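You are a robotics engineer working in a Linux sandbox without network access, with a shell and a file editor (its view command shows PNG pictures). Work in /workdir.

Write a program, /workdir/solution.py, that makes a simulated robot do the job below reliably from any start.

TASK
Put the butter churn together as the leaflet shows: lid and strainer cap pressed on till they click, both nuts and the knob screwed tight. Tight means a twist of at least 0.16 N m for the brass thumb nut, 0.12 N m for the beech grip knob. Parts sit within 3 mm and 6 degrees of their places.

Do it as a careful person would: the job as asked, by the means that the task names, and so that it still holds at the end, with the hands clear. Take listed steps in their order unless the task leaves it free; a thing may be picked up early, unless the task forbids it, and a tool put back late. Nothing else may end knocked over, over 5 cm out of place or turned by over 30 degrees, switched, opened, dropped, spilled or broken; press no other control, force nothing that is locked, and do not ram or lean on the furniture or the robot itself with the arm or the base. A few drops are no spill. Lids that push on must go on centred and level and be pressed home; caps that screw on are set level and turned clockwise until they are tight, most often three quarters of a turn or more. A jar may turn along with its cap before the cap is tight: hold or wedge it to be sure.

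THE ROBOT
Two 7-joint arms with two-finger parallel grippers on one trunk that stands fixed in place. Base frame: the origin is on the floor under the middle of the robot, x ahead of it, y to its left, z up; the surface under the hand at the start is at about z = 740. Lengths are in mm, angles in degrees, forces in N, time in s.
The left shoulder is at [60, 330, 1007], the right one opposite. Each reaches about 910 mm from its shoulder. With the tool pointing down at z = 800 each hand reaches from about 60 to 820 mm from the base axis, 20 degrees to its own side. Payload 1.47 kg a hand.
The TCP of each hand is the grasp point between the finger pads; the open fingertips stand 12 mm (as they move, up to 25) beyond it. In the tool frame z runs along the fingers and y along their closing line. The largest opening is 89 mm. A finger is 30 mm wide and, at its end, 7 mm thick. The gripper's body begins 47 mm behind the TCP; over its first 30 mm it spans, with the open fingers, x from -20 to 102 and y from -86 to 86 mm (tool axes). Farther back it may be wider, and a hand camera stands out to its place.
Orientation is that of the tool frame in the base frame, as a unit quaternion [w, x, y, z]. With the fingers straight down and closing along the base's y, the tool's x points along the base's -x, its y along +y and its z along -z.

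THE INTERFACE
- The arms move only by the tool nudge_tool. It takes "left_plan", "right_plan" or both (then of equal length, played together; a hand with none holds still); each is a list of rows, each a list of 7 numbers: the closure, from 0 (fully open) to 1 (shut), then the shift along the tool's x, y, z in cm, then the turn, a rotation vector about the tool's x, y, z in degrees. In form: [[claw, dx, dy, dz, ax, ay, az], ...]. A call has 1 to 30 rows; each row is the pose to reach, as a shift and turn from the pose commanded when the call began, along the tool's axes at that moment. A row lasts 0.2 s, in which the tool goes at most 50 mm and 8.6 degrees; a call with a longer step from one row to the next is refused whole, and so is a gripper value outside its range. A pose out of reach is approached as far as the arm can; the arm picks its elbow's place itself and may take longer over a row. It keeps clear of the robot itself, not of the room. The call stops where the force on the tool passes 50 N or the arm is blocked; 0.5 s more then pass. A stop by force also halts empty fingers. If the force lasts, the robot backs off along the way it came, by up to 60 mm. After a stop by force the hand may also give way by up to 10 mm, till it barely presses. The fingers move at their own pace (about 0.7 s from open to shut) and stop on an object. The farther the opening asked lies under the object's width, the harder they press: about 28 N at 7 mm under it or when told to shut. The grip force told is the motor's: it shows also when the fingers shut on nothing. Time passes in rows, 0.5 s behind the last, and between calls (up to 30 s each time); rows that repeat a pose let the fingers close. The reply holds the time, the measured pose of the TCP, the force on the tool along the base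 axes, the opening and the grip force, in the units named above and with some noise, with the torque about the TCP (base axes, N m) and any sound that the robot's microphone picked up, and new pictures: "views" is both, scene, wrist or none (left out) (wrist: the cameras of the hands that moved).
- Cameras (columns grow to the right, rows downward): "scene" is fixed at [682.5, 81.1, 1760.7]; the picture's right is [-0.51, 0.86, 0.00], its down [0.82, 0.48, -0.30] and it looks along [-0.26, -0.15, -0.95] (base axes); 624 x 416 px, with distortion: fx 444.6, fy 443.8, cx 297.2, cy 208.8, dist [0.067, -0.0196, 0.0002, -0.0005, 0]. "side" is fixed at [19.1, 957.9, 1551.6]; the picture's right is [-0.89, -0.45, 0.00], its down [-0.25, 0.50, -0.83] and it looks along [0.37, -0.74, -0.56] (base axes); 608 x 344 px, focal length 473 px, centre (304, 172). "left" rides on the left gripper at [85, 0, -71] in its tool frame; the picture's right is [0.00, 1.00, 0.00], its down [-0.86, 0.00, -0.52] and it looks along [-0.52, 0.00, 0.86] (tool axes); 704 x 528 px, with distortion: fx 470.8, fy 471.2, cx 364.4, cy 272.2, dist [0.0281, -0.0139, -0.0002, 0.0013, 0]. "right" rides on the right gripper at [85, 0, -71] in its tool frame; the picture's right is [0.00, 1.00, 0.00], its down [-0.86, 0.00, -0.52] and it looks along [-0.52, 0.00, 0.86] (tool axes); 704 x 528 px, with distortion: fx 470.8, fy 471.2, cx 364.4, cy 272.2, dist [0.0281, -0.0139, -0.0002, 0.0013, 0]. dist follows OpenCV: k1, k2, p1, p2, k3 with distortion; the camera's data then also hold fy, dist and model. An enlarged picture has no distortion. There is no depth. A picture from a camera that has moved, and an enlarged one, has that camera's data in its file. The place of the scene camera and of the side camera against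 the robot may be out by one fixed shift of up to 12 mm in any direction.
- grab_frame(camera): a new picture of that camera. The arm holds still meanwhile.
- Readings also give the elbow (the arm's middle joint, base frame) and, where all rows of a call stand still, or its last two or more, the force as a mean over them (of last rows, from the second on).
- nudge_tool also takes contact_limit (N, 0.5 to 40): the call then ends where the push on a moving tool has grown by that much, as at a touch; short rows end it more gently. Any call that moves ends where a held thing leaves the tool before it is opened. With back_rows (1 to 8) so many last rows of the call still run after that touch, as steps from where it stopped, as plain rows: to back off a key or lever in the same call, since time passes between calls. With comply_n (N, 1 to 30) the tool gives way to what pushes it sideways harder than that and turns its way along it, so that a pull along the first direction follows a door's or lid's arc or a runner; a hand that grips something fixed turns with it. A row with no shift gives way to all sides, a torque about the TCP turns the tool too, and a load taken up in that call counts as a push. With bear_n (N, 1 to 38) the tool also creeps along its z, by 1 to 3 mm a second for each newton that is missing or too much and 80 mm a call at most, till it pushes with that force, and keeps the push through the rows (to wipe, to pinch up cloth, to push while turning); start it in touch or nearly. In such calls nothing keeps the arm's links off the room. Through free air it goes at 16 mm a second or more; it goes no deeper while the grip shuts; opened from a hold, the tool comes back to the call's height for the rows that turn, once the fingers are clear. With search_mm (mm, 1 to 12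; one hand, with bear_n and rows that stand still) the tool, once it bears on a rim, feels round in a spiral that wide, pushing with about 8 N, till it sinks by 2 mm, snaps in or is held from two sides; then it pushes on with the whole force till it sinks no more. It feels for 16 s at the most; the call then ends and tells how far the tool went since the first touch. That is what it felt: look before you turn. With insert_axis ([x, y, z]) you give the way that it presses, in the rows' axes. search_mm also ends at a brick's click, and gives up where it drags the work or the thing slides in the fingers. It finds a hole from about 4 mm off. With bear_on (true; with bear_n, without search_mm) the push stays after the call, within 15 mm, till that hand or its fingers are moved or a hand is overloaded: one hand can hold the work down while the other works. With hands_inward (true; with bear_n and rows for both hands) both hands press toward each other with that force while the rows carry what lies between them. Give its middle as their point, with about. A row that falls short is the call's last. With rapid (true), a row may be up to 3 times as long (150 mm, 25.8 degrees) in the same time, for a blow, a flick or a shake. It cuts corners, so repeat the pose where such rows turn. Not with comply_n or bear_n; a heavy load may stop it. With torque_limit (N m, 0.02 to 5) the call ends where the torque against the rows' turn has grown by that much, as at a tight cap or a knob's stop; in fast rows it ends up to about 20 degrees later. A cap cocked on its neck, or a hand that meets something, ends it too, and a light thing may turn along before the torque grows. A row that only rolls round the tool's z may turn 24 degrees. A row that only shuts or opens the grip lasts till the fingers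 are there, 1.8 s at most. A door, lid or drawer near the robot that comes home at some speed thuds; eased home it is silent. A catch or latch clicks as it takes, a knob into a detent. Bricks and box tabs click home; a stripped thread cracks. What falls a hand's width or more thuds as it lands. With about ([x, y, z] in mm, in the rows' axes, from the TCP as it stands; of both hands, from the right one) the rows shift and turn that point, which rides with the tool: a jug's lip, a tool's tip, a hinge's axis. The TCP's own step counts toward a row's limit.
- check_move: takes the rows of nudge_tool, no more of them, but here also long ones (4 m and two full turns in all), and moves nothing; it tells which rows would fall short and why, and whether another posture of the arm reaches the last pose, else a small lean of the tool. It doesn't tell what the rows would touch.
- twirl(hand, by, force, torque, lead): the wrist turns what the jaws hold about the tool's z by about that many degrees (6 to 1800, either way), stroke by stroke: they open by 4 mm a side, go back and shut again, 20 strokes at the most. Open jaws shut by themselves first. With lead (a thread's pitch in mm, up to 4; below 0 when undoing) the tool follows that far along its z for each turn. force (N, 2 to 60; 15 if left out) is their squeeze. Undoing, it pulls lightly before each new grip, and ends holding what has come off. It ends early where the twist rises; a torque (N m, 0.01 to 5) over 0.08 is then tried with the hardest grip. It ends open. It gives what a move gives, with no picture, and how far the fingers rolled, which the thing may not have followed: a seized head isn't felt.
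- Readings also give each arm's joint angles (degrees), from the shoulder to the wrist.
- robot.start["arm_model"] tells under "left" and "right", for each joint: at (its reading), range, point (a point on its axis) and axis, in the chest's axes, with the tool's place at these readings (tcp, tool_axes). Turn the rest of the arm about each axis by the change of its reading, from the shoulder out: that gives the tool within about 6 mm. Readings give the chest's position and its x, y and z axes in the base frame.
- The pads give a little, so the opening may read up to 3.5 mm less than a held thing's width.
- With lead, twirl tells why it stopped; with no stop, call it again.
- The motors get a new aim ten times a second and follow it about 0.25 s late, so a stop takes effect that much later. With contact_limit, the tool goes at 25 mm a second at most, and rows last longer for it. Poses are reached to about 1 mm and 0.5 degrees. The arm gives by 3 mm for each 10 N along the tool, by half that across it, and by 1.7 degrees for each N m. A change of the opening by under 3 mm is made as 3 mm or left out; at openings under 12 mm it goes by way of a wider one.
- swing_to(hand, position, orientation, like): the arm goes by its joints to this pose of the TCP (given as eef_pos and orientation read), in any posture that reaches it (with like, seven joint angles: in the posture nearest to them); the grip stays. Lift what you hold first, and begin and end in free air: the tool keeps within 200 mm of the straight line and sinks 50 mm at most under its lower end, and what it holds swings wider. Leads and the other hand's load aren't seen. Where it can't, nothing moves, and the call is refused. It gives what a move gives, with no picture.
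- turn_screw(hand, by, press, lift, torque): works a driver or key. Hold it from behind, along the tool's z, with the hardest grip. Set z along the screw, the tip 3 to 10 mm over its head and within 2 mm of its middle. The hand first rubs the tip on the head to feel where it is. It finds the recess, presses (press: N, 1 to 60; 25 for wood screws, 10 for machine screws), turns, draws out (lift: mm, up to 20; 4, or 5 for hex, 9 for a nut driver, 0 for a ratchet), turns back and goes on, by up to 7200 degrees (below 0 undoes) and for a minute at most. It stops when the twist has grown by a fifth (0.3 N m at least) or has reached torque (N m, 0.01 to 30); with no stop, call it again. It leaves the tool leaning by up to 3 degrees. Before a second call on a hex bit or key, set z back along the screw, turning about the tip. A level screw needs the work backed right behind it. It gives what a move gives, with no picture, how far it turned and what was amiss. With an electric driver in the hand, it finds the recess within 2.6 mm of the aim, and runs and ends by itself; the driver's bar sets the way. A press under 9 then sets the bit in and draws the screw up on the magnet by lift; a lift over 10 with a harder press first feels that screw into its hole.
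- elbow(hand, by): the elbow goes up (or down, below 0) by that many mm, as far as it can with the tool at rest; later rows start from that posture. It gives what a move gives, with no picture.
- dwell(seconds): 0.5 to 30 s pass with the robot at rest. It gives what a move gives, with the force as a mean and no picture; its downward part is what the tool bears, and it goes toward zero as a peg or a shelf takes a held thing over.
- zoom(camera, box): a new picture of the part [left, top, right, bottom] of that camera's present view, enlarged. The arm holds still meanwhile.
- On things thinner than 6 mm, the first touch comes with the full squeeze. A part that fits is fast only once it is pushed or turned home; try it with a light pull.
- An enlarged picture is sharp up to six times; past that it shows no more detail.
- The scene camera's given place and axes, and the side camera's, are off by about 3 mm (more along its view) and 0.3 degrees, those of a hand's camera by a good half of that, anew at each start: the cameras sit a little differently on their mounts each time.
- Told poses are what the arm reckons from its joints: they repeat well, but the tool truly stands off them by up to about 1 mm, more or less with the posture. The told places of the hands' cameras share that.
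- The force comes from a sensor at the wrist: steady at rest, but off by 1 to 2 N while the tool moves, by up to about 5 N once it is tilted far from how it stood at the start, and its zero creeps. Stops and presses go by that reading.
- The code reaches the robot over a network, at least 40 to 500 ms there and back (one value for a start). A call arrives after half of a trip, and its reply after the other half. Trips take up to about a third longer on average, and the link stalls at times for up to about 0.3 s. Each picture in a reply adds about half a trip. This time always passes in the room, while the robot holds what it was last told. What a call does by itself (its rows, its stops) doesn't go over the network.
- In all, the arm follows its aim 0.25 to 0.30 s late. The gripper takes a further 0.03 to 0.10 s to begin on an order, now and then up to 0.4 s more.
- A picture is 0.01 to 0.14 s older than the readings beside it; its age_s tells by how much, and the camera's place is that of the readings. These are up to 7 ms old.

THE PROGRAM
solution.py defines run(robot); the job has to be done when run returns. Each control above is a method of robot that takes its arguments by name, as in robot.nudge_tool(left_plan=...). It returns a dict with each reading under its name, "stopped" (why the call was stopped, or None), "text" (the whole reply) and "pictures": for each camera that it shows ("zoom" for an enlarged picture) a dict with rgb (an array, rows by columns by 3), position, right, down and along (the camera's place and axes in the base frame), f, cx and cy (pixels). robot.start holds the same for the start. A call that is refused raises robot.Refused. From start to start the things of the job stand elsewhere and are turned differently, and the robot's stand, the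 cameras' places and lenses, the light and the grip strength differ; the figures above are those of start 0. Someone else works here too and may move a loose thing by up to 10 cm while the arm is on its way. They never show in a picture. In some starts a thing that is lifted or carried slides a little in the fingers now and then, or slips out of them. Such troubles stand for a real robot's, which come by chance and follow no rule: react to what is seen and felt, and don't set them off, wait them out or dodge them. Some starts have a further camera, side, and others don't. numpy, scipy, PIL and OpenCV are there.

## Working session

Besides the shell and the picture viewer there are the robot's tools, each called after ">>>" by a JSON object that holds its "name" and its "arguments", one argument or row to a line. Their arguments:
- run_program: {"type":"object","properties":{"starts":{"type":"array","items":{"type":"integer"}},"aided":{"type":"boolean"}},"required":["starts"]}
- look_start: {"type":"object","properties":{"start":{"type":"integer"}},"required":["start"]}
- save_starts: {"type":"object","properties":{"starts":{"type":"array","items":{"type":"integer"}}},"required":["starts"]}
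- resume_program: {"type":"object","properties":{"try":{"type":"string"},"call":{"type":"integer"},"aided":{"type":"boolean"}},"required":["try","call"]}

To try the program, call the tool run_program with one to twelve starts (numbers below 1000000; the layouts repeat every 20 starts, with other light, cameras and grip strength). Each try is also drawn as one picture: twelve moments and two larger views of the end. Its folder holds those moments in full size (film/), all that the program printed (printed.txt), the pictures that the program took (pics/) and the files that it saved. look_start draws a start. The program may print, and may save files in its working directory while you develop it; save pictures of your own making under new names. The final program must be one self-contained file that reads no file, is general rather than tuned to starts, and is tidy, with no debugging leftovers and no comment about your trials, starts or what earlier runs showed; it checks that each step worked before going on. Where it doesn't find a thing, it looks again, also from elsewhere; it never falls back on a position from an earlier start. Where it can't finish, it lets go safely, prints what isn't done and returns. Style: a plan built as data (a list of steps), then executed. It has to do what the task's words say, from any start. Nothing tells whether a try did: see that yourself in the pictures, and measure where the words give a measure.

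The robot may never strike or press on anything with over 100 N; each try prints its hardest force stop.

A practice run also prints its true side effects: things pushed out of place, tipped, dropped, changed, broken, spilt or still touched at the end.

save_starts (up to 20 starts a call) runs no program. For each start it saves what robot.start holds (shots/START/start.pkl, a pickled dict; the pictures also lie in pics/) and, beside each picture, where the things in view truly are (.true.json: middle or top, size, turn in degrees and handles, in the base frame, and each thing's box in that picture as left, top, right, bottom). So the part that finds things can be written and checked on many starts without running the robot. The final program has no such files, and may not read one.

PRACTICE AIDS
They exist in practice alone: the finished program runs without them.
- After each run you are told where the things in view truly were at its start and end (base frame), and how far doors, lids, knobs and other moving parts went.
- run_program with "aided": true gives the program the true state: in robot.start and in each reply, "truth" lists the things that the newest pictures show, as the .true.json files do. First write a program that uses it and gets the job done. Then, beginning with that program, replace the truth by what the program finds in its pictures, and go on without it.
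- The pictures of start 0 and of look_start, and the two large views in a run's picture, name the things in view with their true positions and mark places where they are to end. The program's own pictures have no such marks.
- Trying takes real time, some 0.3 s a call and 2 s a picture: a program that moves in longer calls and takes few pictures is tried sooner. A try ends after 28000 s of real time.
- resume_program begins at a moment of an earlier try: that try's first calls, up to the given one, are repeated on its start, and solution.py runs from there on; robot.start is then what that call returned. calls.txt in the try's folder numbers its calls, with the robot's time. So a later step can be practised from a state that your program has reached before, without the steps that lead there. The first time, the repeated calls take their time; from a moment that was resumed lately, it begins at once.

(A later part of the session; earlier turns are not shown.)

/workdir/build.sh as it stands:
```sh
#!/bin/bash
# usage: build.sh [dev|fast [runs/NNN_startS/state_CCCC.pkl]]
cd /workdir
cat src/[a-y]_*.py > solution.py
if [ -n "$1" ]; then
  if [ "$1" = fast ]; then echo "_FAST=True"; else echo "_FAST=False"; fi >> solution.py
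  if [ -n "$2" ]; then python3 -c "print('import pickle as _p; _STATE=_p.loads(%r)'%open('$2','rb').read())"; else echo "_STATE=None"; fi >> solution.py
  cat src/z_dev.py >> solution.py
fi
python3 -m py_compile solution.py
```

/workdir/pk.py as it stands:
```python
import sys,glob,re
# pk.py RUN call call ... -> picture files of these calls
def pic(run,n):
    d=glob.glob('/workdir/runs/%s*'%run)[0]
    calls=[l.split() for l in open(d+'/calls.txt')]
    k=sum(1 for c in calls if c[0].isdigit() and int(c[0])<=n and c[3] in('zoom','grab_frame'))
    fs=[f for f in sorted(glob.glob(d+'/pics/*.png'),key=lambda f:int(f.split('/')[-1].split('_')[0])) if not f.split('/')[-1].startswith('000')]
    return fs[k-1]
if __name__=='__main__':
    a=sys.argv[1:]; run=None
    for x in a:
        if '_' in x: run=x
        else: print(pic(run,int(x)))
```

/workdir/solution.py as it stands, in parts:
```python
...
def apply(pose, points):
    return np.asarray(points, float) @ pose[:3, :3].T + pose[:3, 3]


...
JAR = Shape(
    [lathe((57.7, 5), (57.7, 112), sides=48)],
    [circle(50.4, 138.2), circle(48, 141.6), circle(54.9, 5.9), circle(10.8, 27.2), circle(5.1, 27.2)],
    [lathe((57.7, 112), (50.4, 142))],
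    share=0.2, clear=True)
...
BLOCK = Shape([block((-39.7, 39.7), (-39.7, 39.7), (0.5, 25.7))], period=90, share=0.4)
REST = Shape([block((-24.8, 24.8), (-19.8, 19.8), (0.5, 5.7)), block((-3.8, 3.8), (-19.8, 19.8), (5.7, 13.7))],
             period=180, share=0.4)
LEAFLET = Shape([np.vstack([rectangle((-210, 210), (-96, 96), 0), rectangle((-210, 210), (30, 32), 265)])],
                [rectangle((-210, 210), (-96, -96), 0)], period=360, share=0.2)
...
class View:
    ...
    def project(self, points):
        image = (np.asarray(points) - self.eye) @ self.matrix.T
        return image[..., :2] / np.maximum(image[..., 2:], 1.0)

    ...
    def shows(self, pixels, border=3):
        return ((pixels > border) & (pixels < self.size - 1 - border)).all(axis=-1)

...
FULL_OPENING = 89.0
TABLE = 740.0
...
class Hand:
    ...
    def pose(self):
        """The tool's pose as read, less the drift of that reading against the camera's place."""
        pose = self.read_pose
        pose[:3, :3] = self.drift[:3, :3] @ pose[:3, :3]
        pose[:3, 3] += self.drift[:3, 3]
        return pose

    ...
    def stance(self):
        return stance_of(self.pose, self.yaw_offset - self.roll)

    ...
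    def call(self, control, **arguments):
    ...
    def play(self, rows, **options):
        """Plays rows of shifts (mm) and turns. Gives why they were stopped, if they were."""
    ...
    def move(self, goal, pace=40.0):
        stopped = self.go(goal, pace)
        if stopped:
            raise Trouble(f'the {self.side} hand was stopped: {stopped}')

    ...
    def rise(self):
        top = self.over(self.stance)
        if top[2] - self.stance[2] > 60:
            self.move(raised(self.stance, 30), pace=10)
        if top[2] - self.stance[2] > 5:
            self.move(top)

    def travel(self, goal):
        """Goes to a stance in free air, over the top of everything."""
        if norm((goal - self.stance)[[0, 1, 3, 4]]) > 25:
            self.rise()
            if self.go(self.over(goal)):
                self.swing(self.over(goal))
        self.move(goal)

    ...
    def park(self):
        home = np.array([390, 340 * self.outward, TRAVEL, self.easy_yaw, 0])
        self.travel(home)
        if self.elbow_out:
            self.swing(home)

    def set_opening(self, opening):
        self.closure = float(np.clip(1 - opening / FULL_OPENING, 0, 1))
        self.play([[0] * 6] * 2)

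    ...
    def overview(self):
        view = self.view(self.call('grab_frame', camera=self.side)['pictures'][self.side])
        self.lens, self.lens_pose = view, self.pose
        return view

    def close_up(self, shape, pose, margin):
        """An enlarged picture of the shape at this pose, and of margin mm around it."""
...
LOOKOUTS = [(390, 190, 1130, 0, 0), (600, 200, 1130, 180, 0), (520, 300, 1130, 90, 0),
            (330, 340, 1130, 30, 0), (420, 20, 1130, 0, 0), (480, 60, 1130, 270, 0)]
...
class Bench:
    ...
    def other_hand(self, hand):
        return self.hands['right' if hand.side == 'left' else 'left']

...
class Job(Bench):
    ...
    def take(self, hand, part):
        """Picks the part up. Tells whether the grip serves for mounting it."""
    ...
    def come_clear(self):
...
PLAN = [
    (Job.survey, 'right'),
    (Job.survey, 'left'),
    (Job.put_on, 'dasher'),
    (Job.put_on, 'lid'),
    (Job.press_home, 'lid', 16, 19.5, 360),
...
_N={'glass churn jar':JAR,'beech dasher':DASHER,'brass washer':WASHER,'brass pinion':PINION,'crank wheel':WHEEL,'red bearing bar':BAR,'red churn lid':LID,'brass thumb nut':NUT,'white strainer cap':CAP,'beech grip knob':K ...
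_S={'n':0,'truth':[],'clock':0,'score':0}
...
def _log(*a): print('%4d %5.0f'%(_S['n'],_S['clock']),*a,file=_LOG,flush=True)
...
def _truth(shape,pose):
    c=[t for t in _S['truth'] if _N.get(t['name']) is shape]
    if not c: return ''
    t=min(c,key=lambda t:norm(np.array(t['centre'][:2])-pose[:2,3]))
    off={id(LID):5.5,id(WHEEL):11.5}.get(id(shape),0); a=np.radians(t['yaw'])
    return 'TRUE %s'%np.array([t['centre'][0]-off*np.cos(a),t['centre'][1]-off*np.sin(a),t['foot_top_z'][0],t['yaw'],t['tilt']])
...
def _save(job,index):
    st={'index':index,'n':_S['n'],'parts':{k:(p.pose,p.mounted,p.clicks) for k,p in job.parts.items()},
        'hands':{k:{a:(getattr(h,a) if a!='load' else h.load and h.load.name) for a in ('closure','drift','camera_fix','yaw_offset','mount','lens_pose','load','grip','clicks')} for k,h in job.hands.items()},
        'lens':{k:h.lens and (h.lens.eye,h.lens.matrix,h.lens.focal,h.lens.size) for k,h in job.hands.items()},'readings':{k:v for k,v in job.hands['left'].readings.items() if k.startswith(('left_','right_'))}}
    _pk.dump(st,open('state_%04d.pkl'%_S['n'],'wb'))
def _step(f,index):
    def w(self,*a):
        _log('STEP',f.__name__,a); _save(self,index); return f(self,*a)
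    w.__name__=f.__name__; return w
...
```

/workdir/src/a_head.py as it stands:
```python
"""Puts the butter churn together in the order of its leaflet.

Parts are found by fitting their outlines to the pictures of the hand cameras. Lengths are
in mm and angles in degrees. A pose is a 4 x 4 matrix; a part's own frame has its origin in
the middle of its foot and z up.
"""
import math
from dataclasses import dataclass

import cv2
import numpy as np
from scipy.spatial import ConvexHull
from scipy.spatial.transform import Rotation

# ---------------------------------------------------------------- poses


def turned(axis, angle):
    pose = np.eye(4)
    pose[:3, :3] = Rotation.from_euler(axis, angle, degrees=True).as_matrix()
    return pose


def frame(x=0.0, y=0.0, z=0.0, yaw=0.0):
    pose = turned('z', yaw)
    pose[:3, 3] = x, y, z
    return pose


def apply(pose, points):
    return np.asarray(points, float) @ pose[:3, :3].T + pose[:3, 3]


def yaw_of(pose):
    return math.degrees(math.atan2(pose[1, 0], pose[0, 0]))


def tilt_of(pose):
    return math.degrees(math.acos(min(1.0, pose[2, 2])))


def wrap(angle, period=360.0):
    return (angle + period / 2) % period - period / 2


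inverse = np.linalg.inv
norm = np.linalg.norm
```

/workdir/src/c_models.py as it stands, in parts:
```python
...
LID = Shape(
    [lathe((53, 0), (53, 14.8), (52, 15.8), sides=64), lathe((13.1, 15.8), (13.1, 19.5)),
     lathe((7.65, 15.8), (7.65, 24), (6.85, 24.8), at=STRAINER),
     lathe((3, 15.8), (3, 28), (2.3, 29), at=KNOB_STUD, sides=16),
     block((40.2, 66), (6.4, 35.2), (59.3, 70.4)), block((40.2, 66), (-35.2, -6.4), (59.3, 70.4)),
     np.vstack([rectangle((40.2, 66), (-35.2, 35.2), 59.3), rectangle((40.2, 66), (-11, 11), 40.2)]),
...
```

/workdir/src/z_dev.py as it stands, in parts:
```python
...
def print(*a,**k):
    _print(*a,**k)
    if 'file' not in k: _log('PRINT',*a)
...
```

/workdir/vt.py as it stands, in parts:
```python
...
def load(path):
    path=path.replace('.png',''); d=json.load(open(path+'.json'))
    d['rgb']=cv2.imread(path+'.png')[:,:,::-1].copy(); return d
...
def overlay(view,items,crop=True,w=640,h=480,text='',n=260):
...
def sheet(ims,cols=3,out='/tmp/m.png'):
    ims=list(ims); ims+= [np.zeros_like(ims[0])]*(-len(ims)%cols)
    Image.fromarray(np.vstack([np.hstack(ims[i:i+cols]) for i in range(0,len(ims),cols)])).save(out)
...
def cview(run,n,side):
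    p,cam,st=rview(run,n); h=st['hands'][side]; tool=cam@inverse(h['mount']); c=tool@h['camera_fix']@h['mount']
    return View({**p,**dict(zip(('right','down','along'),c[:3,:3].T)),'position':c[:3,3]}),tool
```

```bash
cd /workdir; ./lg 035_start113 150 | awk '/STEP put_on \(.dasher/{p=1} p' | head -150
```

```text
 39 67 STEP put_on ('dasher',)
 39 67 choose_grasp ('dasher', (90, 0), 18.0)
 42 73 sight dasher 0.59 [431.5 173.9 745.6 49.8 0. ] TRUE [432. 174. 746. -40. 0.]
 45 79 sight dasher 0.58 [431.4 173.9 745.1 49.9 0. ] TRUE [432. 174. 746. -40. 0.]
 51 88 grip dasher 0.85 d [0.2 0. -0.1] [-0. 0.2 0.1] at [0.4 0. 25.3] w 6.8 F 27.9 [471.2 1.4 903.2 90.8 0.1] TRUE [471. 1. 904. 1. 0.]
 52 88 sight jar 0.43 [472.1 2. 739.4 1. 0. ] TRUE [472. 1. 740. -102. 0.]
 55 102 left ['contact_limit'] touch[] [472. 1.8 917.3 181.3 0.4] F [0. -0.1 0.4] w 6.8 J [42. 13. -4. 109. 1. 58. 39.]
 56 102 grip dasher 0.77 d [-0.1 -0. -0.1] [0.2 -0.2 0. ] at [0.4 0. 25.3] w 6.8 F 27.7 [472.8 2.2 747.2 91.3 0.2] TRUE [473. 1. 748. 1. 0.]
 56 102 lower_onto ('dasher', True, 'off', ([1.2, -0.4, -0.3]), ([471.9, 2.1, 917.4, 181.3, 0.3]), ([0. , -0.1, 0.4]))
 60 107 sight jar 0.45 [472.3 1.8 739. 1.8 0. ] TRUE [472. 1. 740. -102. 0.]
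 61 107 sight dasher 0.73 [472.3 2.1 747.1 91.2 0.3] TRUE [473. 1. 748. 1. 0.]
 62 110 STEP put_on ('lid',)
 62 110 choose_grasp ('lid', (270, 0), 18.0)
 67 118 sight lid 0.78 [607.6 244.1 739.6 -86.3 0. ] TRUE [607.6 244.5 740. -86. 0. ]
 70 124 sight lid 0.75 [607.7 244. 739.5 -86.3 0. ] TRUE [607.6 244.5 740. -86. 0. ]
 76 135 grip lid 0.85 d [0. 0. -0.2] [0.4 -0.1 0.1] at [-0.2 0. 24.7] SLID w 25.8 F 27.6 [472. 121.8 952.6 -88.4 0.4] TRUE [471.8 122.5 952. -88. 0. ]
 77 135 sight jar 0.37 [472. 1.9 738.9 2.3 0. ] TRUE [472. 1. 740. -102. 0.]
 81 149 left ['contact_limit'] touch[] [474.3 -51.6 948. 182.3 -0. ] F [1.3 -0.9 -2.2] w 25.8 J [44. 19. -2. 96. 1. 65. 44.]
 82 149 grip lid 0.81 d [-0. 0. 0.1] [-0.1 0.1 -0. ] at [-0.1 0. 24.6] w 25.8 F 27.4 [472. 2. 871.6 -87.8 0.4] TRUE [471.8 2.5 871. -88. 0. ]
 82 149 lower_onto ('lid', True, 'off', ([-0.1, 0.2, 2.8]), ([474.3, -51.4, 947.8, 182.3, -0. ]), ([1.3, -0.9, -2.2]))
 86 155 sight jar 0.37 [472.2 2.4 739. 2.4 0. ] TRUE [472. 1. 740. -102. 0.]
 87 155 sight lid 0.77 [472. 2.2 870.7 -87.8 0.3] TRUE [471.8 2.5 871. -88. 0. ]
 88 157 STEP press_home ('lid', 16, 19.5, 360)
 94 172 left ['contact_limit'] touch[] [472.9 2.3 915.3 272.5 0. ] F [0. 0.2 0.5] w 16.0 J [46. 14. -8. 109. 2. 57. 130.]
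 106 186 left [] ['heard: snap'] [473.9 2.1 914.1 272.5 -0.3] F [-7.1 7.9 27.7] w 17.1 J [46. 14. -8. 109. 2. 57. 129.]
 109 190 sight jar 0.40 [471.6 1.7 738.8 2.3 0. ] TRUE [473. 1. 740. -102. 0.]
 110 190 sight lid 0.77 [471.6 1.8 869.5 -88. 0.3] TRUE [472.8 1.5 870. -88. 0. ]
 114 200 STEP put_on ('washer',)
 114 200 choose_grasp ('washer', (90, 0), 18.0)
 117 205 sight washer 0.84 [568.4 -307.2 754.2 105.1 0. ] TRUE [568. -307. 754. -75. 0.]
 120 210 sight washer 0.81 [568.7 -307. 754.9 105.1 0. ] TRUE [568. -307. 754. -75. 0.]
 126 222 grip washer 0.88 d [-0.2 0.1 -0.1] [-0. 0.1 0. ] at [0.1 -0. 25.1] w 23.2 F 27.7 [472.9 0.6 957. -177.7 0.4] TRUE [473. 0. 956. 3. 0.]
 127 222 sight lid 0.75 [472.4 0.8 870.7 -88. 0.3] TRUE [472.8 1.5 870. -88. 0. ]
 130 232 right ['contact_limit'] touch[] [473.1 1.1 915. -88.6 0.5] F [0.2 0.1 0.6] w 23.2 J [49. 15. -12. 108. 4. 58. -56.]
 131 232 grip washer 0.79 d [-0.1 0.1 -0.1] [-0. 0.1 0. ] at [0.1 -0. 25.1] w 23.2 F 27.7 [473.2 1.4 892.6 -178.2 0.5] TRUE [474. 1. 892. 2. 1.]
 131 232 lower_onto ('washer', True, 'off', ([0.7, 0.8, 2.3]), ([473.3, 1.2, 915.1, -88.6, 0.5]), ([0.2, 0.1, 0.6]))
 135 237 sight lid 0.81 [472.4 0.9 870.8 -87.9 0.3] TRUE [472.8 1.5 870. -88. 0. ]
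 136 237 sight washer 0.73 [473.1 -0.1 889.6 -178.1 1.4] TRUE [473. 1. 890. 2. 0.]
 137 239 STEP put_on ('pinion',)
 137 239 choose_grasp ('pinion', (90, 0), 18.0)
 143 252 sight pinion 0.89 [473.7 -162.5 740. 8.3 0. ] TRUE [474. -162. 740. -82. 0.]
 146 258 sight pinion 0.84 [473.7 -162.4 739.9 8.2 0. ] TRUE [474. -162. 740. -82. 0.]
 153 273 grip pinion 0.80 d [0. 0.1 -0. ] [-0. -0.3 0.1] at [-0.1 0. 25.2] w 23.2 F 28.3 [471.6 -0.4 958.6 -178.1 0.5] TRUE [472. -1. 959. 92. 0.]
 154 273 sight lid 0.75 [472.6 1. 870.6 -87.9 0.3] TRUE [472.8 1.5 870. -88. 0. ]
 157 283 right ['contact_limit'] touch[] [473.2 1.4 922.3 -88.1 -0.3] F [-0.1 0.1 0.4] w 23.2 J [49. 14. -11. 107. 3. 59. -55.]
 158 283 grip pinion 0.76 d [0. 0.1 -0.1] [0. -0.3 0. ] at [-0.1 0. 25.2] w 23.2 F 28.3 [472.9 1. 893.2 -178.1 0.5] TRUE [473. 1. 893. 92. 0.]
 158 283 lower_onto ('pinion', True, 'off', ([0.3, 0.2, -0.2]), ([472.9, 1.3, 922.2, -88.1, -0.3]), ([-0.1, 0.1, 0.4]))
 162 288 sight lid 0.78 [472.6 0.9 870.7 -88. 0.3] TRUE [472.8 1.5 870. -88. 0. ]
 163 288 sight pinion 0.88 [473. 1.4 893.6 -178.3 0.6] TRUE [473. 1. 893. 92. 0.]
 164 291 STEP put_on ('crank wheel',)
 164 291 choose_grasp ('crank wheel', (0, 0), 18.0)
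 169 299 sight crank wheel 0.81 [607.9 -88.5 739.8 -70.9 0. ] TRUE [608.3 -88.1 740. -71. 0. ]
 172 306 sight crank wheel 0.73 [607.8 -88.6 739.7 -70.8 0. ] TRUE [608.3 -88.1 740. -71. 0. ]
 178 317 grip crank wheel 0.67 d [-0.7 0. 0.1] [0. -1.5 -0. ] at [0.2 0. 25.5] SLID w 15.6 F 27.6 [528.3 -9.9 997.7 -85.4 88.9] TRUE [527.1 -56.2 934.
 179 317 sight lid 0.52 [472.4 1.7 870.5 -87.8 0.3] TRUE [472.8 1.5 870. -88. 0. ]
 182 327 right ['contact_limit'] touch[] [476.3 -92.9 907.2 -88.1 92. ] F [0.2 0.5 0.6] w 15.6 J [7. 27. -10. 128. 90. 97. -155.]
 183 327 grip crank wheel 0.48 d [-0. -0. -0.] [-0. -0.1 0. ] at [-0.5 0. 25.7] w 15.6 F 27.8 [473.6 -11.5 936.3 65.7 90.2] TRUE [469.6 -77.5 872. 56.
 183 327 lower_onto ('crank wheel', True, 'off', ([0.6, 0.2, -1.1]), ([476.4, -92.9, 907.3, -88.1, 91.9]), ([0.2, 0.5, 0.6]))
 187 332 sight lid 0.55 [472.6 2.1 870. -87.7 0.3] TRUE [472.8 1.5 870. -88. 0. ]
 188 332 sight crank wheel 0.64 [473.6 -11.3 935.7 -95.4 89.7] TRUE [487.5 -68.2 873. 179. 90. ]
 189 335 STEP put_on ('bearing bar',)
 189 335 choose_grasp ('bearing bar', (270, 0), 18.0)
 194 345 sight bearing bar 0.92 [392.8 -207.7 740. 10.2 0. ] TRUE [393. -208. 740. 10. 0.]
 197 350 sight bearing bar 0.88 [392.8 -207.8 739.7 10.2 0. ] TRUE [393. -208. 740. 10. 0.]
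 203 362 grip bearing bar 0.90 d [0.1 0. -0.1] [-0. -0.1 -0.1] at [-0.2 0. 24.9] w 25.8 F 27.4 [473.5 -50.6 1006.8 -87.4 0.4] TRUE [474. -51. 1007. -8
 204 362 sight lid 0.74 [472. 1.5 869.7 -87.9 0.3] TRUE [472.8 1.5 870. -88. 0. ]
 207 372 right ['contact_limit'] touch[] [474.6 -52.2 970.7 -177.9 -0.5] F [-0.7 0.3 0.3] w 25.8 J [4. 7. 31. 109. -3. 65. 34.]
 208 372 grip bearing bar 0.75 d [0.1 0.1 -0.3] [-0. 0.1 -0.1] at [-0.2 0. 24.9] w 25.8 F 28.5 [474. -52.5 941.3 -87.9 0.4] TRUE [475. -53. 942. -88. 
 208 372 lower_onto ('bearing bar', True, 'off', ([-0. , -0.5, -0.3]), ([474.4, -52.5, 970.5, -177.9, -0.5]), ([-0.7, 0.3, 0.3]))
 212 377 sight lid 0.79 [472.1 1.3 869.9 -87.7 0.3] TRUE [472.8 1.5 870. -88. 0. ]
 213 377 sight bearing bar 0.75 [474.4 -52.3 941.4 -88. 0.6] TRUE [475. -53. 942. -88. 0.]
 214 380 STEP put_on ('first nut',)
 214 380 choose_grasp ('first nut', (210, 0), 18.0)
 219 388 sight first nut 0.87 [480.2 -207.8 740.1 -0.4 0. ] TRUE [481. -208. 740. -59. 0.]
 222 393 sight first nut 0.90 [480. -208. 739.5 -0.4 0. ] TRUE [481. -208. 740. -59. 0.]
 228 404 grip first nut 1.00 d [0. 0. -0.2] [-0.1 -0.1 -0. ] at [0.2 0. 24.7] w 22.8 F 27.8 [450.3 -52.7 1006.3 -43.1 0.3] TRUE [451. -53. 1007. -102.
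 229 404 sight lid 0.73 [472. 1.1 870.1 -87.8 0.3] TRUE [472.8 1.5 870. -88. 0. ]
 232 411 right ['contact_limit'] touch[] [449.9 -53. 986.2 -192.7 -0.5] F [-0.2 0. 0.2] w 22.8 J [5. 2. 30. 112. -0. 67. 48.]
 233 411 grip first nut 0.99 d [0.1 0. -0.1] [-0. -0. -0.] at [0.2 0. 24.7] w 22.8 F 27.8 [450. -52.5 957.6 -42.8 0.2] TRUE [450. -53. 958. -102. 0.]
 233 411 lower_onto ('first nut', True, 'off', ([-0.1, 0.8, 5.7]), ([450. , -52.6, 986.1, -192.7, -0.5]), ([-0.2, 0. , 0.2]))
 237 416 sight lid 0.75 [472. 1.3 870.1 -88. 0.3] TRUE [472.8 1.5 870. -88. 0. ]
 238 416 sight first nut 0.87 [449.9 -52.8 957.5 -43. 0.3] TRUE [450. -53. 958. -102. 0.]
 239 419 STEP screw_tight ('first nut', 10.3, 0.16)
 245 430 sight lid 0.76 [471.3 2.1 869.1 -88.1 0.3] TRUE [472.8 1.5 870. -88. 0. ]
 248 438 hold_churn (5.7, ([-0.2, 2.6, -0.2]), ([41., 4., -20., 130., 66., 47., 65.]))
 251 442 sight lid 0.54 [471.7 1. 869.8 -87.4 0.3] TRUE [472.8 1.5 870. -88. 0. ]
 252 442 sight first nut 0.82 [450. -53.1 958.1 -42.5 0. ] TRUE [451. -53. 958. -102. 0.]
 285 544 right ['torque_limit'] the torque grew by the amount [] [450.2 -53.4 986.9 -58.2 0.1] F [-0.4 0.6 -0.2] w 22.4 J [17. 1. 18. 112. -0. 67. -86
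 296 559 tighten (0.25, -51, 'F', 28.7, '1 -1 0 0 -3 0 1 2 -2 0 0 -3 1 1 1 0 3 0 -1 0 -2 0 0 0 -3 0 2 2 0 1 0 -1 -1 10 9 4 6 17 24 1')
 302 570 sight lid 0.79 [472.1 0.9 869.8 -86.9 0.3] TRUE [472.7 1.5 870. -87. 0. ]
 303 570 sight first nut 0.82 [450.8 -53.4 951.6 -42. 0.2] TRUE [451. -54. 952. -105. 0.]
 307 581 STEP put_on ('second nut',)
 307 581 choose_grasp ('second nut', (330, 0), 17.0)
 311 590 sight second nut 0.97 [659.6 -192.2 740.2 -0.1 0. ] TRUE [660. -192. 740. -93. 0.]
 314 595 sight second nut 0.89 [659.6 -192.3 740. -0.1 0. ] TRUE [660. -192. 740. -93. 0.]
 321 611 grip second nut 1.01 d [0.1 0. -0.2] [-0. -0.2 -0. ] at [-0.2 0. 25.3] w 22.8 F 27.6 [498.5 -50.6 1006.7 168.1 0.4] TRUE [498. -51. 1007. 75.
 322 611 sight lid 0.78 [472.3 1.4 869.6 -87.3 0.3] TRUE [472.7 1.5 870. -87. 0. ]
 325 619 right ['contact_limit'] touch[] [499.5 -51.6 986.9 -221.6 0.2] F [-0.2 0.5 0.4] w 22.8 J [24. 9. 9. 103. -2. 68. 75.]
 326 619 grip second nut 0.95 d [0.1 0. -0.2] [-0. -0.1 -0. ] at [-0.2 0. 25.3] w 22.8 F 28.5 [498.9 -51.5 957.7 168.1 0.4] TRUE [499. -52. 958. 75. 0
 326 619 lower_onto ('second nut', True, 'off', ([-0. , -0.5, 6.2]), ([498.9, -51.5, 986.8, -221.6, 0.1]), ([-0.2, 0.5, 0.4]))
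 330 624 sight lid 0.75 [471.9 1.3 869.5 -88.4 0.3] TRUE [472.8 0.5 870. -88. 0. ]
 331 624 sight second nut 0.89 [498.2 -51.1 957.2 166.9 0.7] TRUE [499. -52. 958. 75. 0.]
 332 626 STEP screw_tight ('second nut', 10.3, 0.16)
 338 638 sight lid 0.76 [471.4 1.4 868.9 -87.7 0.3] TRUE [472.8 0.5 870. -88. 0. ]
 341 646 hold_churn (5.7, ([-0.5, 2.8, -0.8]), ([36., 4., -15., 130., 65., 46., 66.]))
 344 650 sight lid 0.62 [472.1 1.1 869.6 -88. 0.3] TRUE [472.8 1.5 870. -88. 0. ]
 345 650 sight second nut 0.79 [498. -51.4 957.2 167.3 0.5] TRUE [499. -52. 958. 75. 0.]
 358 691 right ['torque_limit'] the torque grew by the amoun [] [498. -51.9 985.9 -216. -0.1] F [-0.4 1.6 0.2] w 22.0 J [26. 9. 7. 103. -1. 68. 69.]
 398 747 tighten (0.04, 65, 'F', 27.4, '1 0 0 0 2 2 3 1 1 3 2 2 2 1 2 2 1 1 1 4 2 2 3 0 3 1 2 1 3 1 3 3 1 1 3 1 1 2 1 2')
 406 772 right ['torque_limit'] the torque grew by the amoun [] [498.1 -52.1 985.9 -215. -0.1] F [0.7 1.1 0.2] w 22.4 J [23. 9. 10. 103. -2. 68. 68.]
 446 828 tighten (0.03, 65, 'F', 28.3, '1 1 1 2 1 2 2 1 1 1 3 2 0 1 2 3 2 2 2 2 3 2 2 1 2 4 2 1 1 2 2 2 2 2 1 1 0 3 3 3')
 454 850 right ['torque_limit'] the torque grew by the amoun [] [497.9 -51.8 986. -243.5 0. ] F [-0.3 0.2 0.7] w 22.0 J [24. 9. 9. 103. -2. 68. 97.]
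 467 869 tighten (0.23, -42, 'F', 28.0, '2 2 1 2 4 2 1 1 2 2 2 2 2 1 1 0 3 3 3 4 2 4 0 1 2 2 -2 1 1 1 1 17 10 14 9 -1 12 17 24 1')
 473 880 sight lid 0.81 [472.3 0.4 869.9 -88.5 0.3] TRUE [472.9 0.5 870. -89. 0. ]
 474 880 sight second nut 0.79 [497.8 -52.3 951.6 166.9 0.3] TRUE [499. -52. 952. 66. 0.]
 477 887 STEP put_on ('strainer cap',)
 477 887 choose_grasp ('strainer cap', (150, 0), 18.0)
 482 898 sight strainer cap 0.98 [337.3 229.8 739.8 -0.1 0. ] TRUE [338. 229. 740. -78. 0.]
 485 903 sight strainer cap 0.83 [337.2 229.8 739.6 -0.1 0. ] TRUE [338. 229. 740. -78. 0.]
 491 916 grip strainer cap 0.93 d [0.2 0.1 -0.2] [-0. -0. -0.] at [-0.9 0. 25.2] w 22.8 F 27.8 [435.6 14. 940.2 136.6 0.5] TRUE [437. 13. 941. 59. 1.]
 492 916 sight lid 0.82 [471.9 0.7 869.3 -88.6 0.3] TRUE [472.9 0.5 870. -89. 0. ]
 495 924 left ['contact_limit'] touch[] [436.6 14.4 918.4 287. 0.5] F [0.4 0.6 0. ] w 22.8 J [28. 7. 12. 116. -2. 57. 148.]
 496 924 grip strainer cap 0.98 d [0.2 0.1 -0.2] [0. -0. -0.] at [-0.9 0. 25.2] w 22.8 F 27.4 [436.8 14. 887.1 136.6 0.5] TRUE [438. 13. 888. 59. 1.]
 496 924 lower_onto ('strainer cap', True, 'off', ([0.4, -0.1, 0.5]), ([436.6, 14.5, 918. , 287. , 0.5]), ([0.4, 0.6, 0. ]))
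 500 929 sight lid 0.80 [472.1 0.6 869.6 -81. 0.3] TRUE [472.9 0.5 870. -89. 0. ]
 501 929 MISS strainer cap 0.10 [435.1 9. 881.4 144.3 0.5] TRUE [438. 13. 888. 59. 0.]
 501 929 PRINT Trouble: the strainer cap is not seen on its seat.
 510 944 STEP put_on ('strainer cap',)
 510 944 choose_grasp ('strainer cap', (0, 15), 3.2)
 513 952 sight strainer cap 0.98 [437.5 13.5 887.3 143.6 0.5] TRUE [438. 13. 888. 59. 0.]
 516 956 sight strainer cap 0.91 [437.4 13.5 887.1 143.3 0.5] TRUE [438. 13. 888. 59. 0.]
 521 964 grip strainer cap 0.94 d [-0.2 0.2 -0.1] [-0.1 -0.1 -0. ] at [-2.2 -0. 28.9] w 22.0 F 27.7 [434.9 10.2 939.8 144.1 0.7] TRUE [435. 10. 940. 6
 522 964 sight lid 0.65 [473.4 1.3 869.4 -89.8 0.3] TRUE [474. 1.5 870. -90. 0. ]
 525 972 left ['contact_limit'] touch[] [434.8 18.5 922. 135.5 14.9] F [0.2 1. -0.1] w 22.0 J [29. -3. 10. 133. 4. 35. -8.]
 526 972 grip strainer cap 0.51 d [-0.1 0.1 -0.1] [-0.1 -0.1 -0. ] at [-2.2 -0. 28.9] w 22.0 F 28.0 [438.1 14.4 887.5 135.4 0.4] TRUE [439. 15. 888. 5
 526 972 lower_onto ('strainer cap', True, 'off', ([0.2, -0.9, 0.9]), ([434.6, 18.1, 921.9, 135.5, 15. ]), ([0.2, 1. , -0.1]))
 530 978 sight lid 0.77 [473.5 0.9 869.4 -89.6 0.3] TRUE [474. 1.5 870. -90. 0. ]
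 531 978 sight strainer cap 0.98 [438.7 14.6 887.5 135.6 0.3] TRUE [439. 15. 888. 52. 0.]
 532 980 STEP press_home ('strainer cap', 0, 16, 385)
 539 998 left ['contact_limit'] touch[] [439. 14.3 927.5 295.2 0.1] F [0.5 0.4 0.3] w 0.0 J [24. 7. 16. 115. -2. 58. 156.]
 547 1008 left [] ['heard: snap'] [439.2 14.1 926.1 295.2 -0.1] F [-4.7 5. 17.2] w 0.0 J [24. 7. 16. 116. -2. 58. 157.]
 550 1012 sight lid 0.88 [472.4 1.2 869.2 -89.5 0.3] TRUE [473.9 1.5 870. -89. 0. ]
 551 1012 sight strainer cap 0.98 [437.2 15.1 886.1 135.9 0.2] TRUE [439. 14. 887. 52. 0.]
 552 1014 STEP put_on ('knob',)
 552 1014 choose_grasp ('knob', (150, 0), 18.0)
 557 1025 sight knob 0.86 [498.3 350.7 739.6 2. 0. ] TRUE [498. 351. 740. -92. 0.]
 560 1031 sight knob 0.71 [498.2 350.7 739.6 2. 0. ] TRUE [498. 351. 740. -92. 0.]
 566 1043 grip knob 0.79 d [-0. 0. 0.] [0.1 -0.1 -0. ] at [0.5 0. 24.9] w 29.6 F 27.7 [484.4 34.7 943.4 120.5 0. ] TRUE [485. 34. 944. 26. 0.]
 567 1043 sight lid 0.82 [472.6 1.1 869.5 -85.5 0.3] TRUE [473.9 1.5 870. -89. 0. ]
 570 1050 left ['contact_limit'] touch[] [483. 35.2 954.4 274.9 -0.2] F [1. 0.8 -0.3] w 29.6 J [24. 9. 11. 108. -2. 63. 131.]
```

View /workdir/runs/035_start113/film.png

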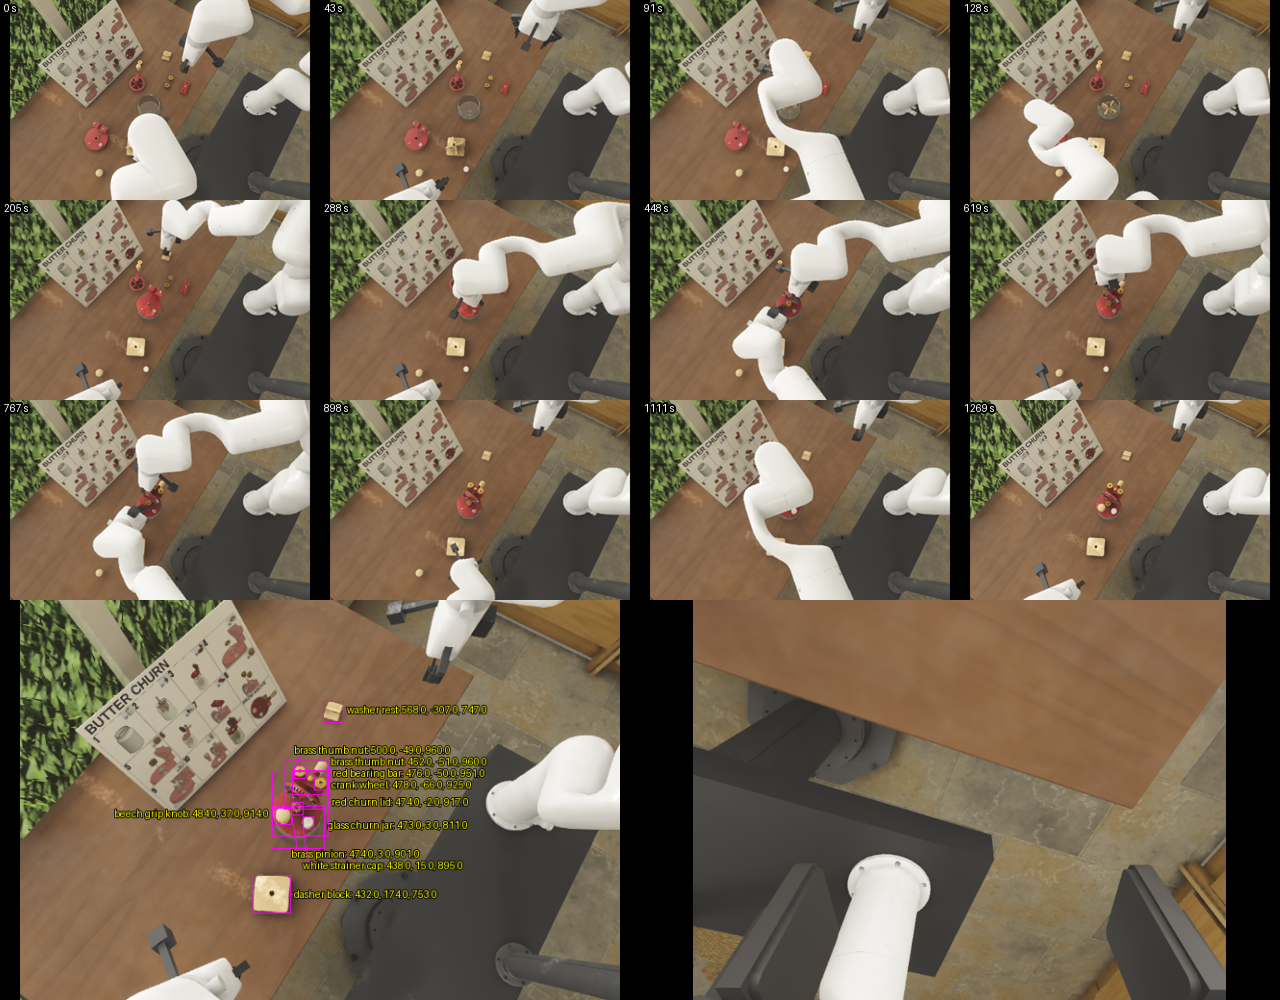

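```bash
cd /workdir; cat > /tmp/t1.py <<'E'
exec(open('/workdir/vt.py').read())
ims=[]
for n,y in ((492,-88.6),(500,-88.6),(550,-88.6),(567,-89)):
    v,tool=cview('035_start113',n,'left')
    ims.append(overlay(v,[(LID,frame(472.1,0.7,869.5,y))],crop=False,text=str(n)))
sheet(ims,2)
E
python3 /tmp/t1.py; ./lg 035_start113 150 | awk '/STEP put_on \(.knob/{p=1} p' | tail -n +8
```

```text
 571 1050 grip knob 0.78 d [-0. 0.1 -0. ] [0.1 -0.1 -0. ] at [0.5 0. 24.9] w 29.6 F 27.4 [483.2 35.9 898.2 124.9 0.3] TRUE [484. 35. 899. 31. 0.]
 572 1053 left ['bear_n', 'search_mm', 'insert_axis'] it sank and bears again, or is [] [482.2 37.1 947.8 274.8 -0.2] F [0.9 1. -0.4] w 29.6 J [24. 10
 572 1053 lower_onto ('knob', True, 'off', ([0.2, 1.8, 6.2]), ([482.2, 37.1, 947.8, 274.8, -0.2]), ([0.9, 1. , -0.4]))
 576 1058 sight lid 0.85 [471.5 2.8 869.6 -85.6 0.3] TRUE [472.7 2.5 870. -87. 0. ]
 577 1058 sight knob 0.84 [482. 37.6 892.2 124.9 0.2] TRUE [483. 37. 892. 30. 0.]
 578 1061 STEP screw_tight ('knob', 41, 0.12)
 585 1076 sight lid 0.71 [472.1 3. 870.3 -86.7 0.3] TRUE [472.7 2.5 870. -87. 0. ]
 588 1084 hold_churn (69.9, ([0.3, 0.4, 0. ]), ([114., -69., -102., 133., 43., 38., -131.]))
 591 1090 sight lid 0.83 [471.6 2.8 869.6 -96. 0.3] TRUE [472.7 2.5 870. -87. 0. ]
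 592 1090 MISS knob 0.10 [487. 35.3 893.3 114.5 0.1] TRUE [483. 37. 892. 30. 0.]
 592 1090 PRINT Trouble: the knob is not seen on its seat.
 603 1111 STEP screw_tight ('knob', 41, 0.12)
 608 1122 sight lid 0.55 [472. 5. 869. -87. 0.3] TRUE [472.7 2.5 870. -87. 0. ]
 611 1130 hold_churn (69.9, ([-2.2, -2.5, 0.4]), ([113., -75., -101., 134., 34., 34., -125.]))
 614 1136 sight lid 0.86 [471.6 3. 869.3 -87. 0.3] TRUE [472.7 2.5 870. -87. 0. ]
 615 1136 sight knob 0.86 [482.1 37.9 892.3 123.6 0.2] TRUE [483. 37. 892. 30. 0.]
 648 1230 left ['torque_limit'] the torque grew by the amount [] [482.2 36.6 952. 247.3 -0.1] F [0.3 -0.7 0.5] w 28.1 J [21. 10. 14. 108. -2. 63. 104.
 655 1239 tighten (0.19, -67, 'F', 27.8, '4 3 3 5 5 2 2 3 4 3 2 2 4 3 2 4 4 3 3 1 5 2 3 5 4 2 2 1 5 2 1 1 -9 2 2 2 2 17 21 2')
 661 1249 sight lid 0.88 [471.9 3.7 869.3 -87.1 0.3] TRUE [473.7 3.5 870. -87. 0. ]
 662 1249 sight knob 0.86 [482.5 38.4 885.8 123.4 0.2] TRUE [484. 37. 886. 32. 0.]
```

View /tmp/m.png

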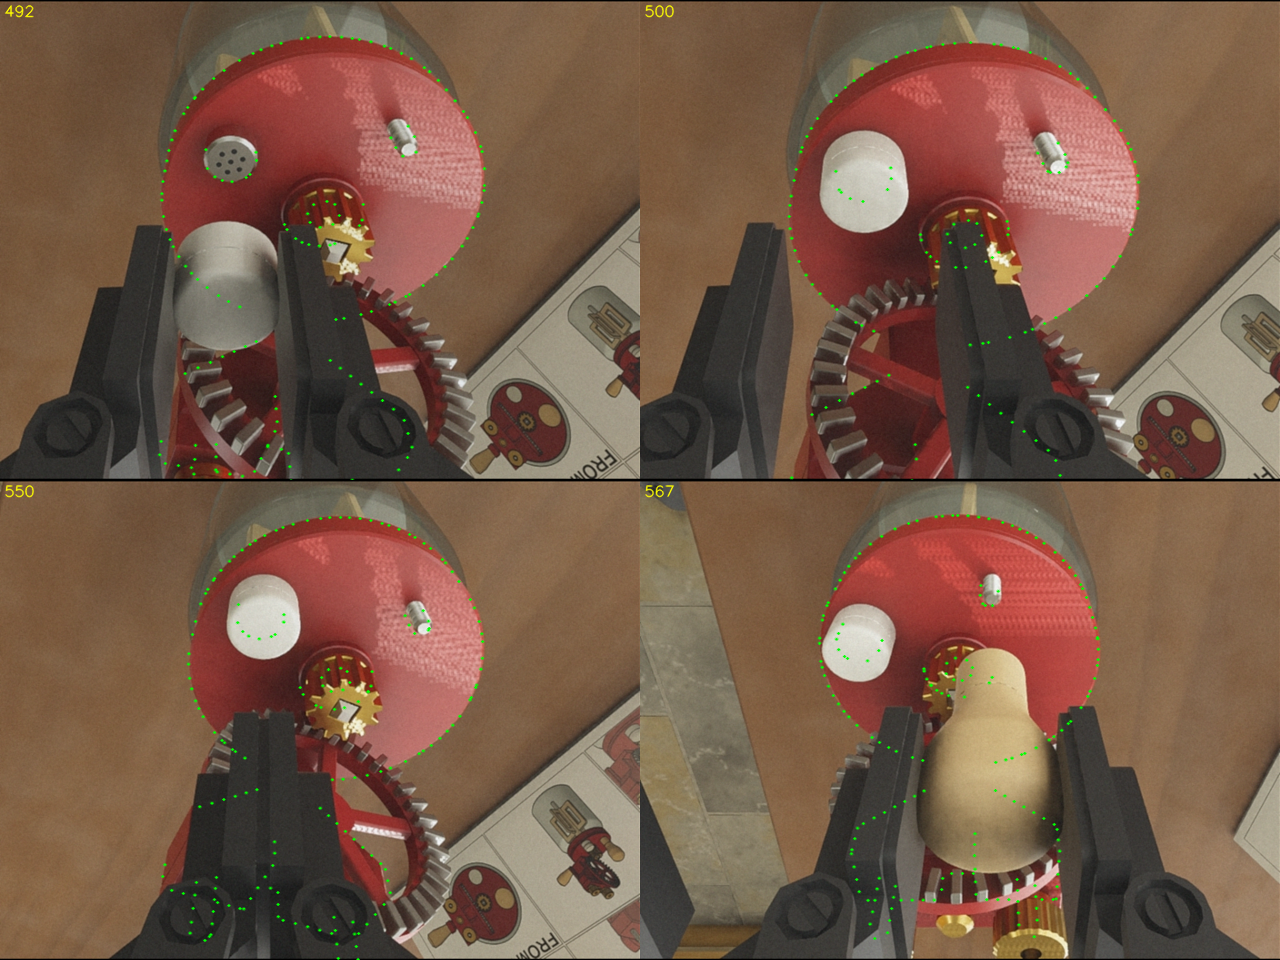

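```bash
cd /workdir; grep -l "SLIP\|slipped" runs/*/log.txt; for r in $(grep -l "SLIP\|slipped" runs/*/log.txt); do echo == $r; grep -n -B3 -A8 -m1 "SLIP\|slipped" $r | sed 's/guess \[[^]]*\]//; s/  */ /g' | cut -c1-200; done 2>/dev/null | head -90
```

```text
runs/030_start103/log.txt
runs/034_start110/log.txt
runs/035_start112/log.txt
== runs/030_start103/log.txt
87- 197 353 sight first nut 0.93 [ 480.5 -277.6 740.2 -0.2 0. ] TRUE [ 482. -278. 740. -101. 0.]
88- 200 359 sight first nut 0.85 [ 480.3 -277.8 739.7 -0.1 0. ] TRUE [ 482. -278. 740. -101. 0.]
89- 203 365 right nudge_tool [] stopped in row 5 (right hand): the held thing left the tool; ['heard: thud'] [ 480.9 -277.3 943.4 -150.3 0.4] F [-0.5 -0.4 -0.2] w 0.0 J [-99. 22. 112. 128. -23. 62. -4
90: 203 365 PRINT NOT DONE put_on first nut the first nut slipped out of the fingers
== runs/034_start110/log.txt
47- 107 153 sight washer 0.86 [ 622.1 -250.6 753.7 78.6 0. ] TRUE [ 622. -249. 754. -102. 0.]
48- 110 156 sight washer 0.75 [ 622.8 -250.7 754.5 78.6 0. ] TRUE [ 622. -249. 754. -102. 0.]
49- 115 167 right nudge_tool [] stopped in row 3 (right hand): the held thing left the tool; [] [490.4 31.8 983.4 -90.8 -16.2] F [-0.1 -0.1 0. ] w 0.0 J [ 51. 28. -8. 76. -8. 88. -45.]
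50: 115 167 PRINT Trouble: the washer slipped out of the fingers.
51- 116 168 left nudge_tool [] stopped in row 1 (right hand): the held thing left the tool; [] [ 390.4 339.9 1085.7 160.2 0.1] F [0.1 0.3 0. ] w 25.0 J [ 29. -32. -23. 124. -11. 86. -9.]
52- 122 174 STEP put_on ('washer',)
53- 122 174 PRINT Looking for the washer.
54- 126 178 sight rest 0.77 [ 621.2 -249.5 740.2 78.3 0. ] 
55- 127 178 MISS washer 0.10 [ 612.7 -245.7 754.2 77.8 0. ] TRUE [460. 14. 886. 167. 180.]
56- 128 178 MISS washer 0.00 None TRUE [460. 14. 886. 167. 180.]
57- 129 178 MISS washer 0.00 None TRUE [460. 14. 886. 167. 180.]
58- 130 178 MISS washer 0.00 None TRUE [460. 14. 886. 167. 180.]
== runs/035_start112/log.txt
112- 310 526 choose_grasp ('second nut', (210, 0), 18.0)
113- 314 532 sight second nut 0.90 [ 499.3 -334. 739.9 -0.2 0. ] TRUE [ 498. -334. 740. -112. 0.]
114- 317 537 sight second nut 0.90 [ 499.6 -333.9 740.5 -0.2 0. ] TRUE [ 498. -334. 740. -112. 0.]
115: 321 545 SLIP second nut [ 512.4 -130.9 1085.5 -162.2 -0.2] nudge_tool
116- 321 545 right nudge_tool [] stopped in row 6 (right hand): the held thing left the tool; ['heard: thud'] [ 512.4 -130.9 1085.5 -162.2 -0.2] F [-0.7 -0.1 -0.6] w 0.0 J [12. 3. 12. 94. -1. 83. 7.]
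117- 321 545 PRINT Trouble: the second nut slipped out of the fingers.
118- 322 546 left nudge_tool [] ['heard: thud, thud, thud, thud'] [ 389.5 340.3 1084.7 160.3 0.2] F [ 1.2 0.8 -0.1] w 28.8 J [ 41. -35. -31. 124. -17. 87. -4.]
119- 328 554 STEP put_on ('second nut',)
120- 328 554 PRINT Looking for the second nut.
121- 333 562 MISS second nut 0.00 None TRUE [467. -63. 952. -49. 0.]
122- 334 562 MISS second nut 0.00 None TRUE [ 680. -120. -4. 126. 90.]
123- 335 562 MISS second nut 0.00 None TRUE [ 680. -120. -4. 126. 90.]
```

```bash
cd /workdir; ls runs/030_start103 runs/030_start103/film; tail -5 runs/030_start103/calls.txt | cut -c1-300; cat runs/030_start103/printed.txt | tail -5
```

```text
runs/030_start103:
calls.txt
film
film.png
log.txt
pics
printed.txt
solution.py

runs/030_start103/film:
00_0s.png
01_23s.png
02_43s.png
03_65s.png
04_80s.png
05_107s.png
06_127s.png
07_164s.png
08_196s.png
09_252s.png
10_299s.png
11_365s.png
199 358.9 s nudge_tool
200 359.4 s zoom
201 361.5 s nudge_tool
202 363.0 s nudge_tool
203 364.8 s nudge_tool
NOT DONE put_on first nut the first nut slipped out of the fingers
```

```bash
cd /workdir; python3 -c "
from PIL import Image
im=Image.open('runs/030_start103/film.png'); print(im.size); im.crop((0,600,1280,1000)).save('/tmp/m.png')"
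```

```text
(1280, 1000)
```

View /tmp/m.png

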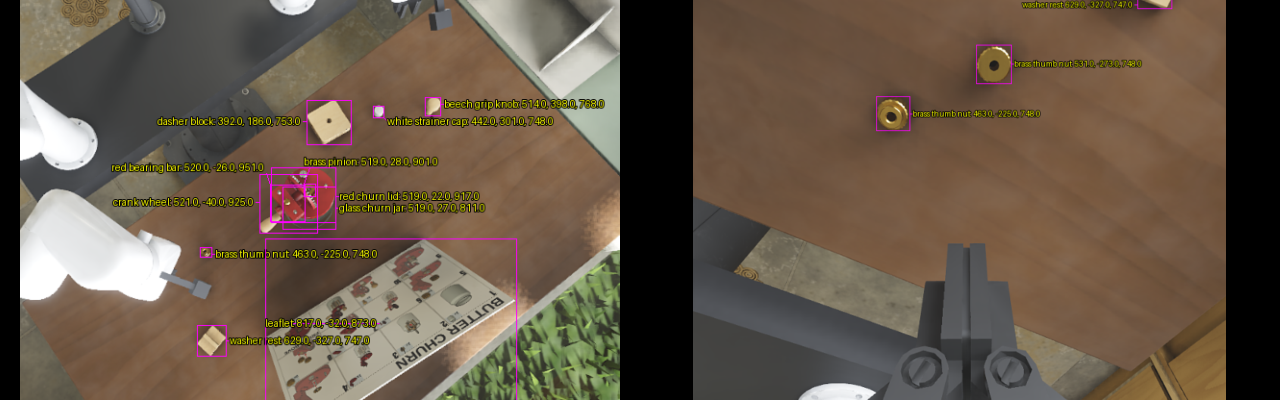

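```bash
cd /workdir; python3 -c "
import json,glob
f=sorted(glob.glob('shots/116/pics/*scene.true.json'))[0]; d=json.load(open(f)); d=d['things'] if isinstance(d,dict) else d
for t in d[:3]: print(t)
print([t['name'] for t in d])"
cat > /tmp/exp20.py <<'E'

import pickle as _pk2, random as _rnd
def _drop(self,name):
    part=self.parts[name]; hand=self.hands[part.side]
    self.take(hand,part)
    st=hand.stance
    h=_rnd.choice([60,120,200,260])
    jar=self.parts['jar'].pose[:3,3]
    goal=st.copy(); goal[2]=hand.stance[2]-(apply(hand.pose@hand.grip,part.shape.corners)[:,2].min()-TABLE-h)
    hand.move(goal)
    hand.load=hand.grip=None
    hand.closure=max(0,1-(hand.opening+10)/FULL_OPENING)
    v=_rnd.choice([0,8,20]); a=_rnd.uniform(0,6.28); w=_rnd.choice([0,3])
    hand.play([[v*k*math.cos(a),v*k*math.sin(a),0,w*k,0,0] for k in (1,2,3,4)])
    hand.call('dwell',seconds=4)
    r=hand.call('grab_frame',camera='scene')
    _log('DROP',name,'h',h,'v',v*5,'from',st[:2],_truth(part.shape,frame(*st[:3])))
    part.pose=None
    hand.rise()
def _data(self,side):
    hand=self.hands[side]; hand.set_opening(89); out=[]
    r=hand.call('grab_frame',camera='scene')
    for lookout in LOOKOUTS[:3]:
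        hand.travel(np.array(lookout) * (1, hand.outward, 1, hand.outward, 1))
        v=hand.overview(); T=list(_S['truth']); out.append(('over',_S['n'],side,T))
        for t in T:
            if _N.get(t['name']) in (None,JAR,LEAFLET,BLOCK,REST) or t['centre'][1]*hand.outward<-30 or lookout is LOOKOUTS[2]: continue
            sh=_N[t['name']]; p=frame(*t['centre'])@frame(*-sh.middle)
            if not v.shows(v.project(np.array(t['centre'],float)),20): continue
            hand.close_up(sh,p,14); out.append(('zoom',_S['n'],side,t))
    _pk2.dump(out,open('drops_%s.pkl'%side,'wb')); _save(self,0)
_rnd.seed()
PLAN[2:]=[(_step(_drop,2),n) for n in ('washer','pinion','first nut','second nut','bearing bar','crank wheel','strainer cap','knob','lid','dasher')]+[(_data,'left'),(_data,'right')]
_co=Job.carry_out
def _co2(self,action,subject,*d):
    hand = self.hands[subject if subject in self.hands else self.parts[subject].side]
    try:
        self.other_hand(hand).park(); action(self,subject,*d)
    except Trouble as t:
        print('Trouble',t); self.come_clear()
    return True
Job.carry_out=_co2
E
./build.sh dev; cat /tmp/exp20.py >> solution.py
```

```text
{'name': 'glass churn jar', 'centre': [542.0, 25.0, 811.0], 'size': [116.0, 116.0, 142.0], 'yaw': -96.0, 'tilt': 0, 'foot_top_z': [740.0, 882.0], 'box': [222, 195, 270, 243]}
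{'name': 'beech dasher', 'centre': [494.0, 226.0, 828.0], 'size': [76.0, 76.0, 164.0], 'yaw': -64.0, 'tilt': 0, 'foot_top_z': [746.0, 910.0]}
{'name': 'brass washer', 'centre': [639.0, -344.0, 755.0], 'size': [23.0, 22.0, 3.0], 'yaw': -54.0, 'tilt': 0, 'foot_top_z': [754.0, 757.0], 'box': [341, 126, 349, 134]}
['glass churn jar', 'beech dasher', 'brass washer', 'brass pinion', 'crank wheel', 'red bearing bar', 'red churn lid', 'brass thumb nut', 'brass thumb nut', 'white strainer cap', 'beech grip knob', 'dasher block', 'washer rest']
```

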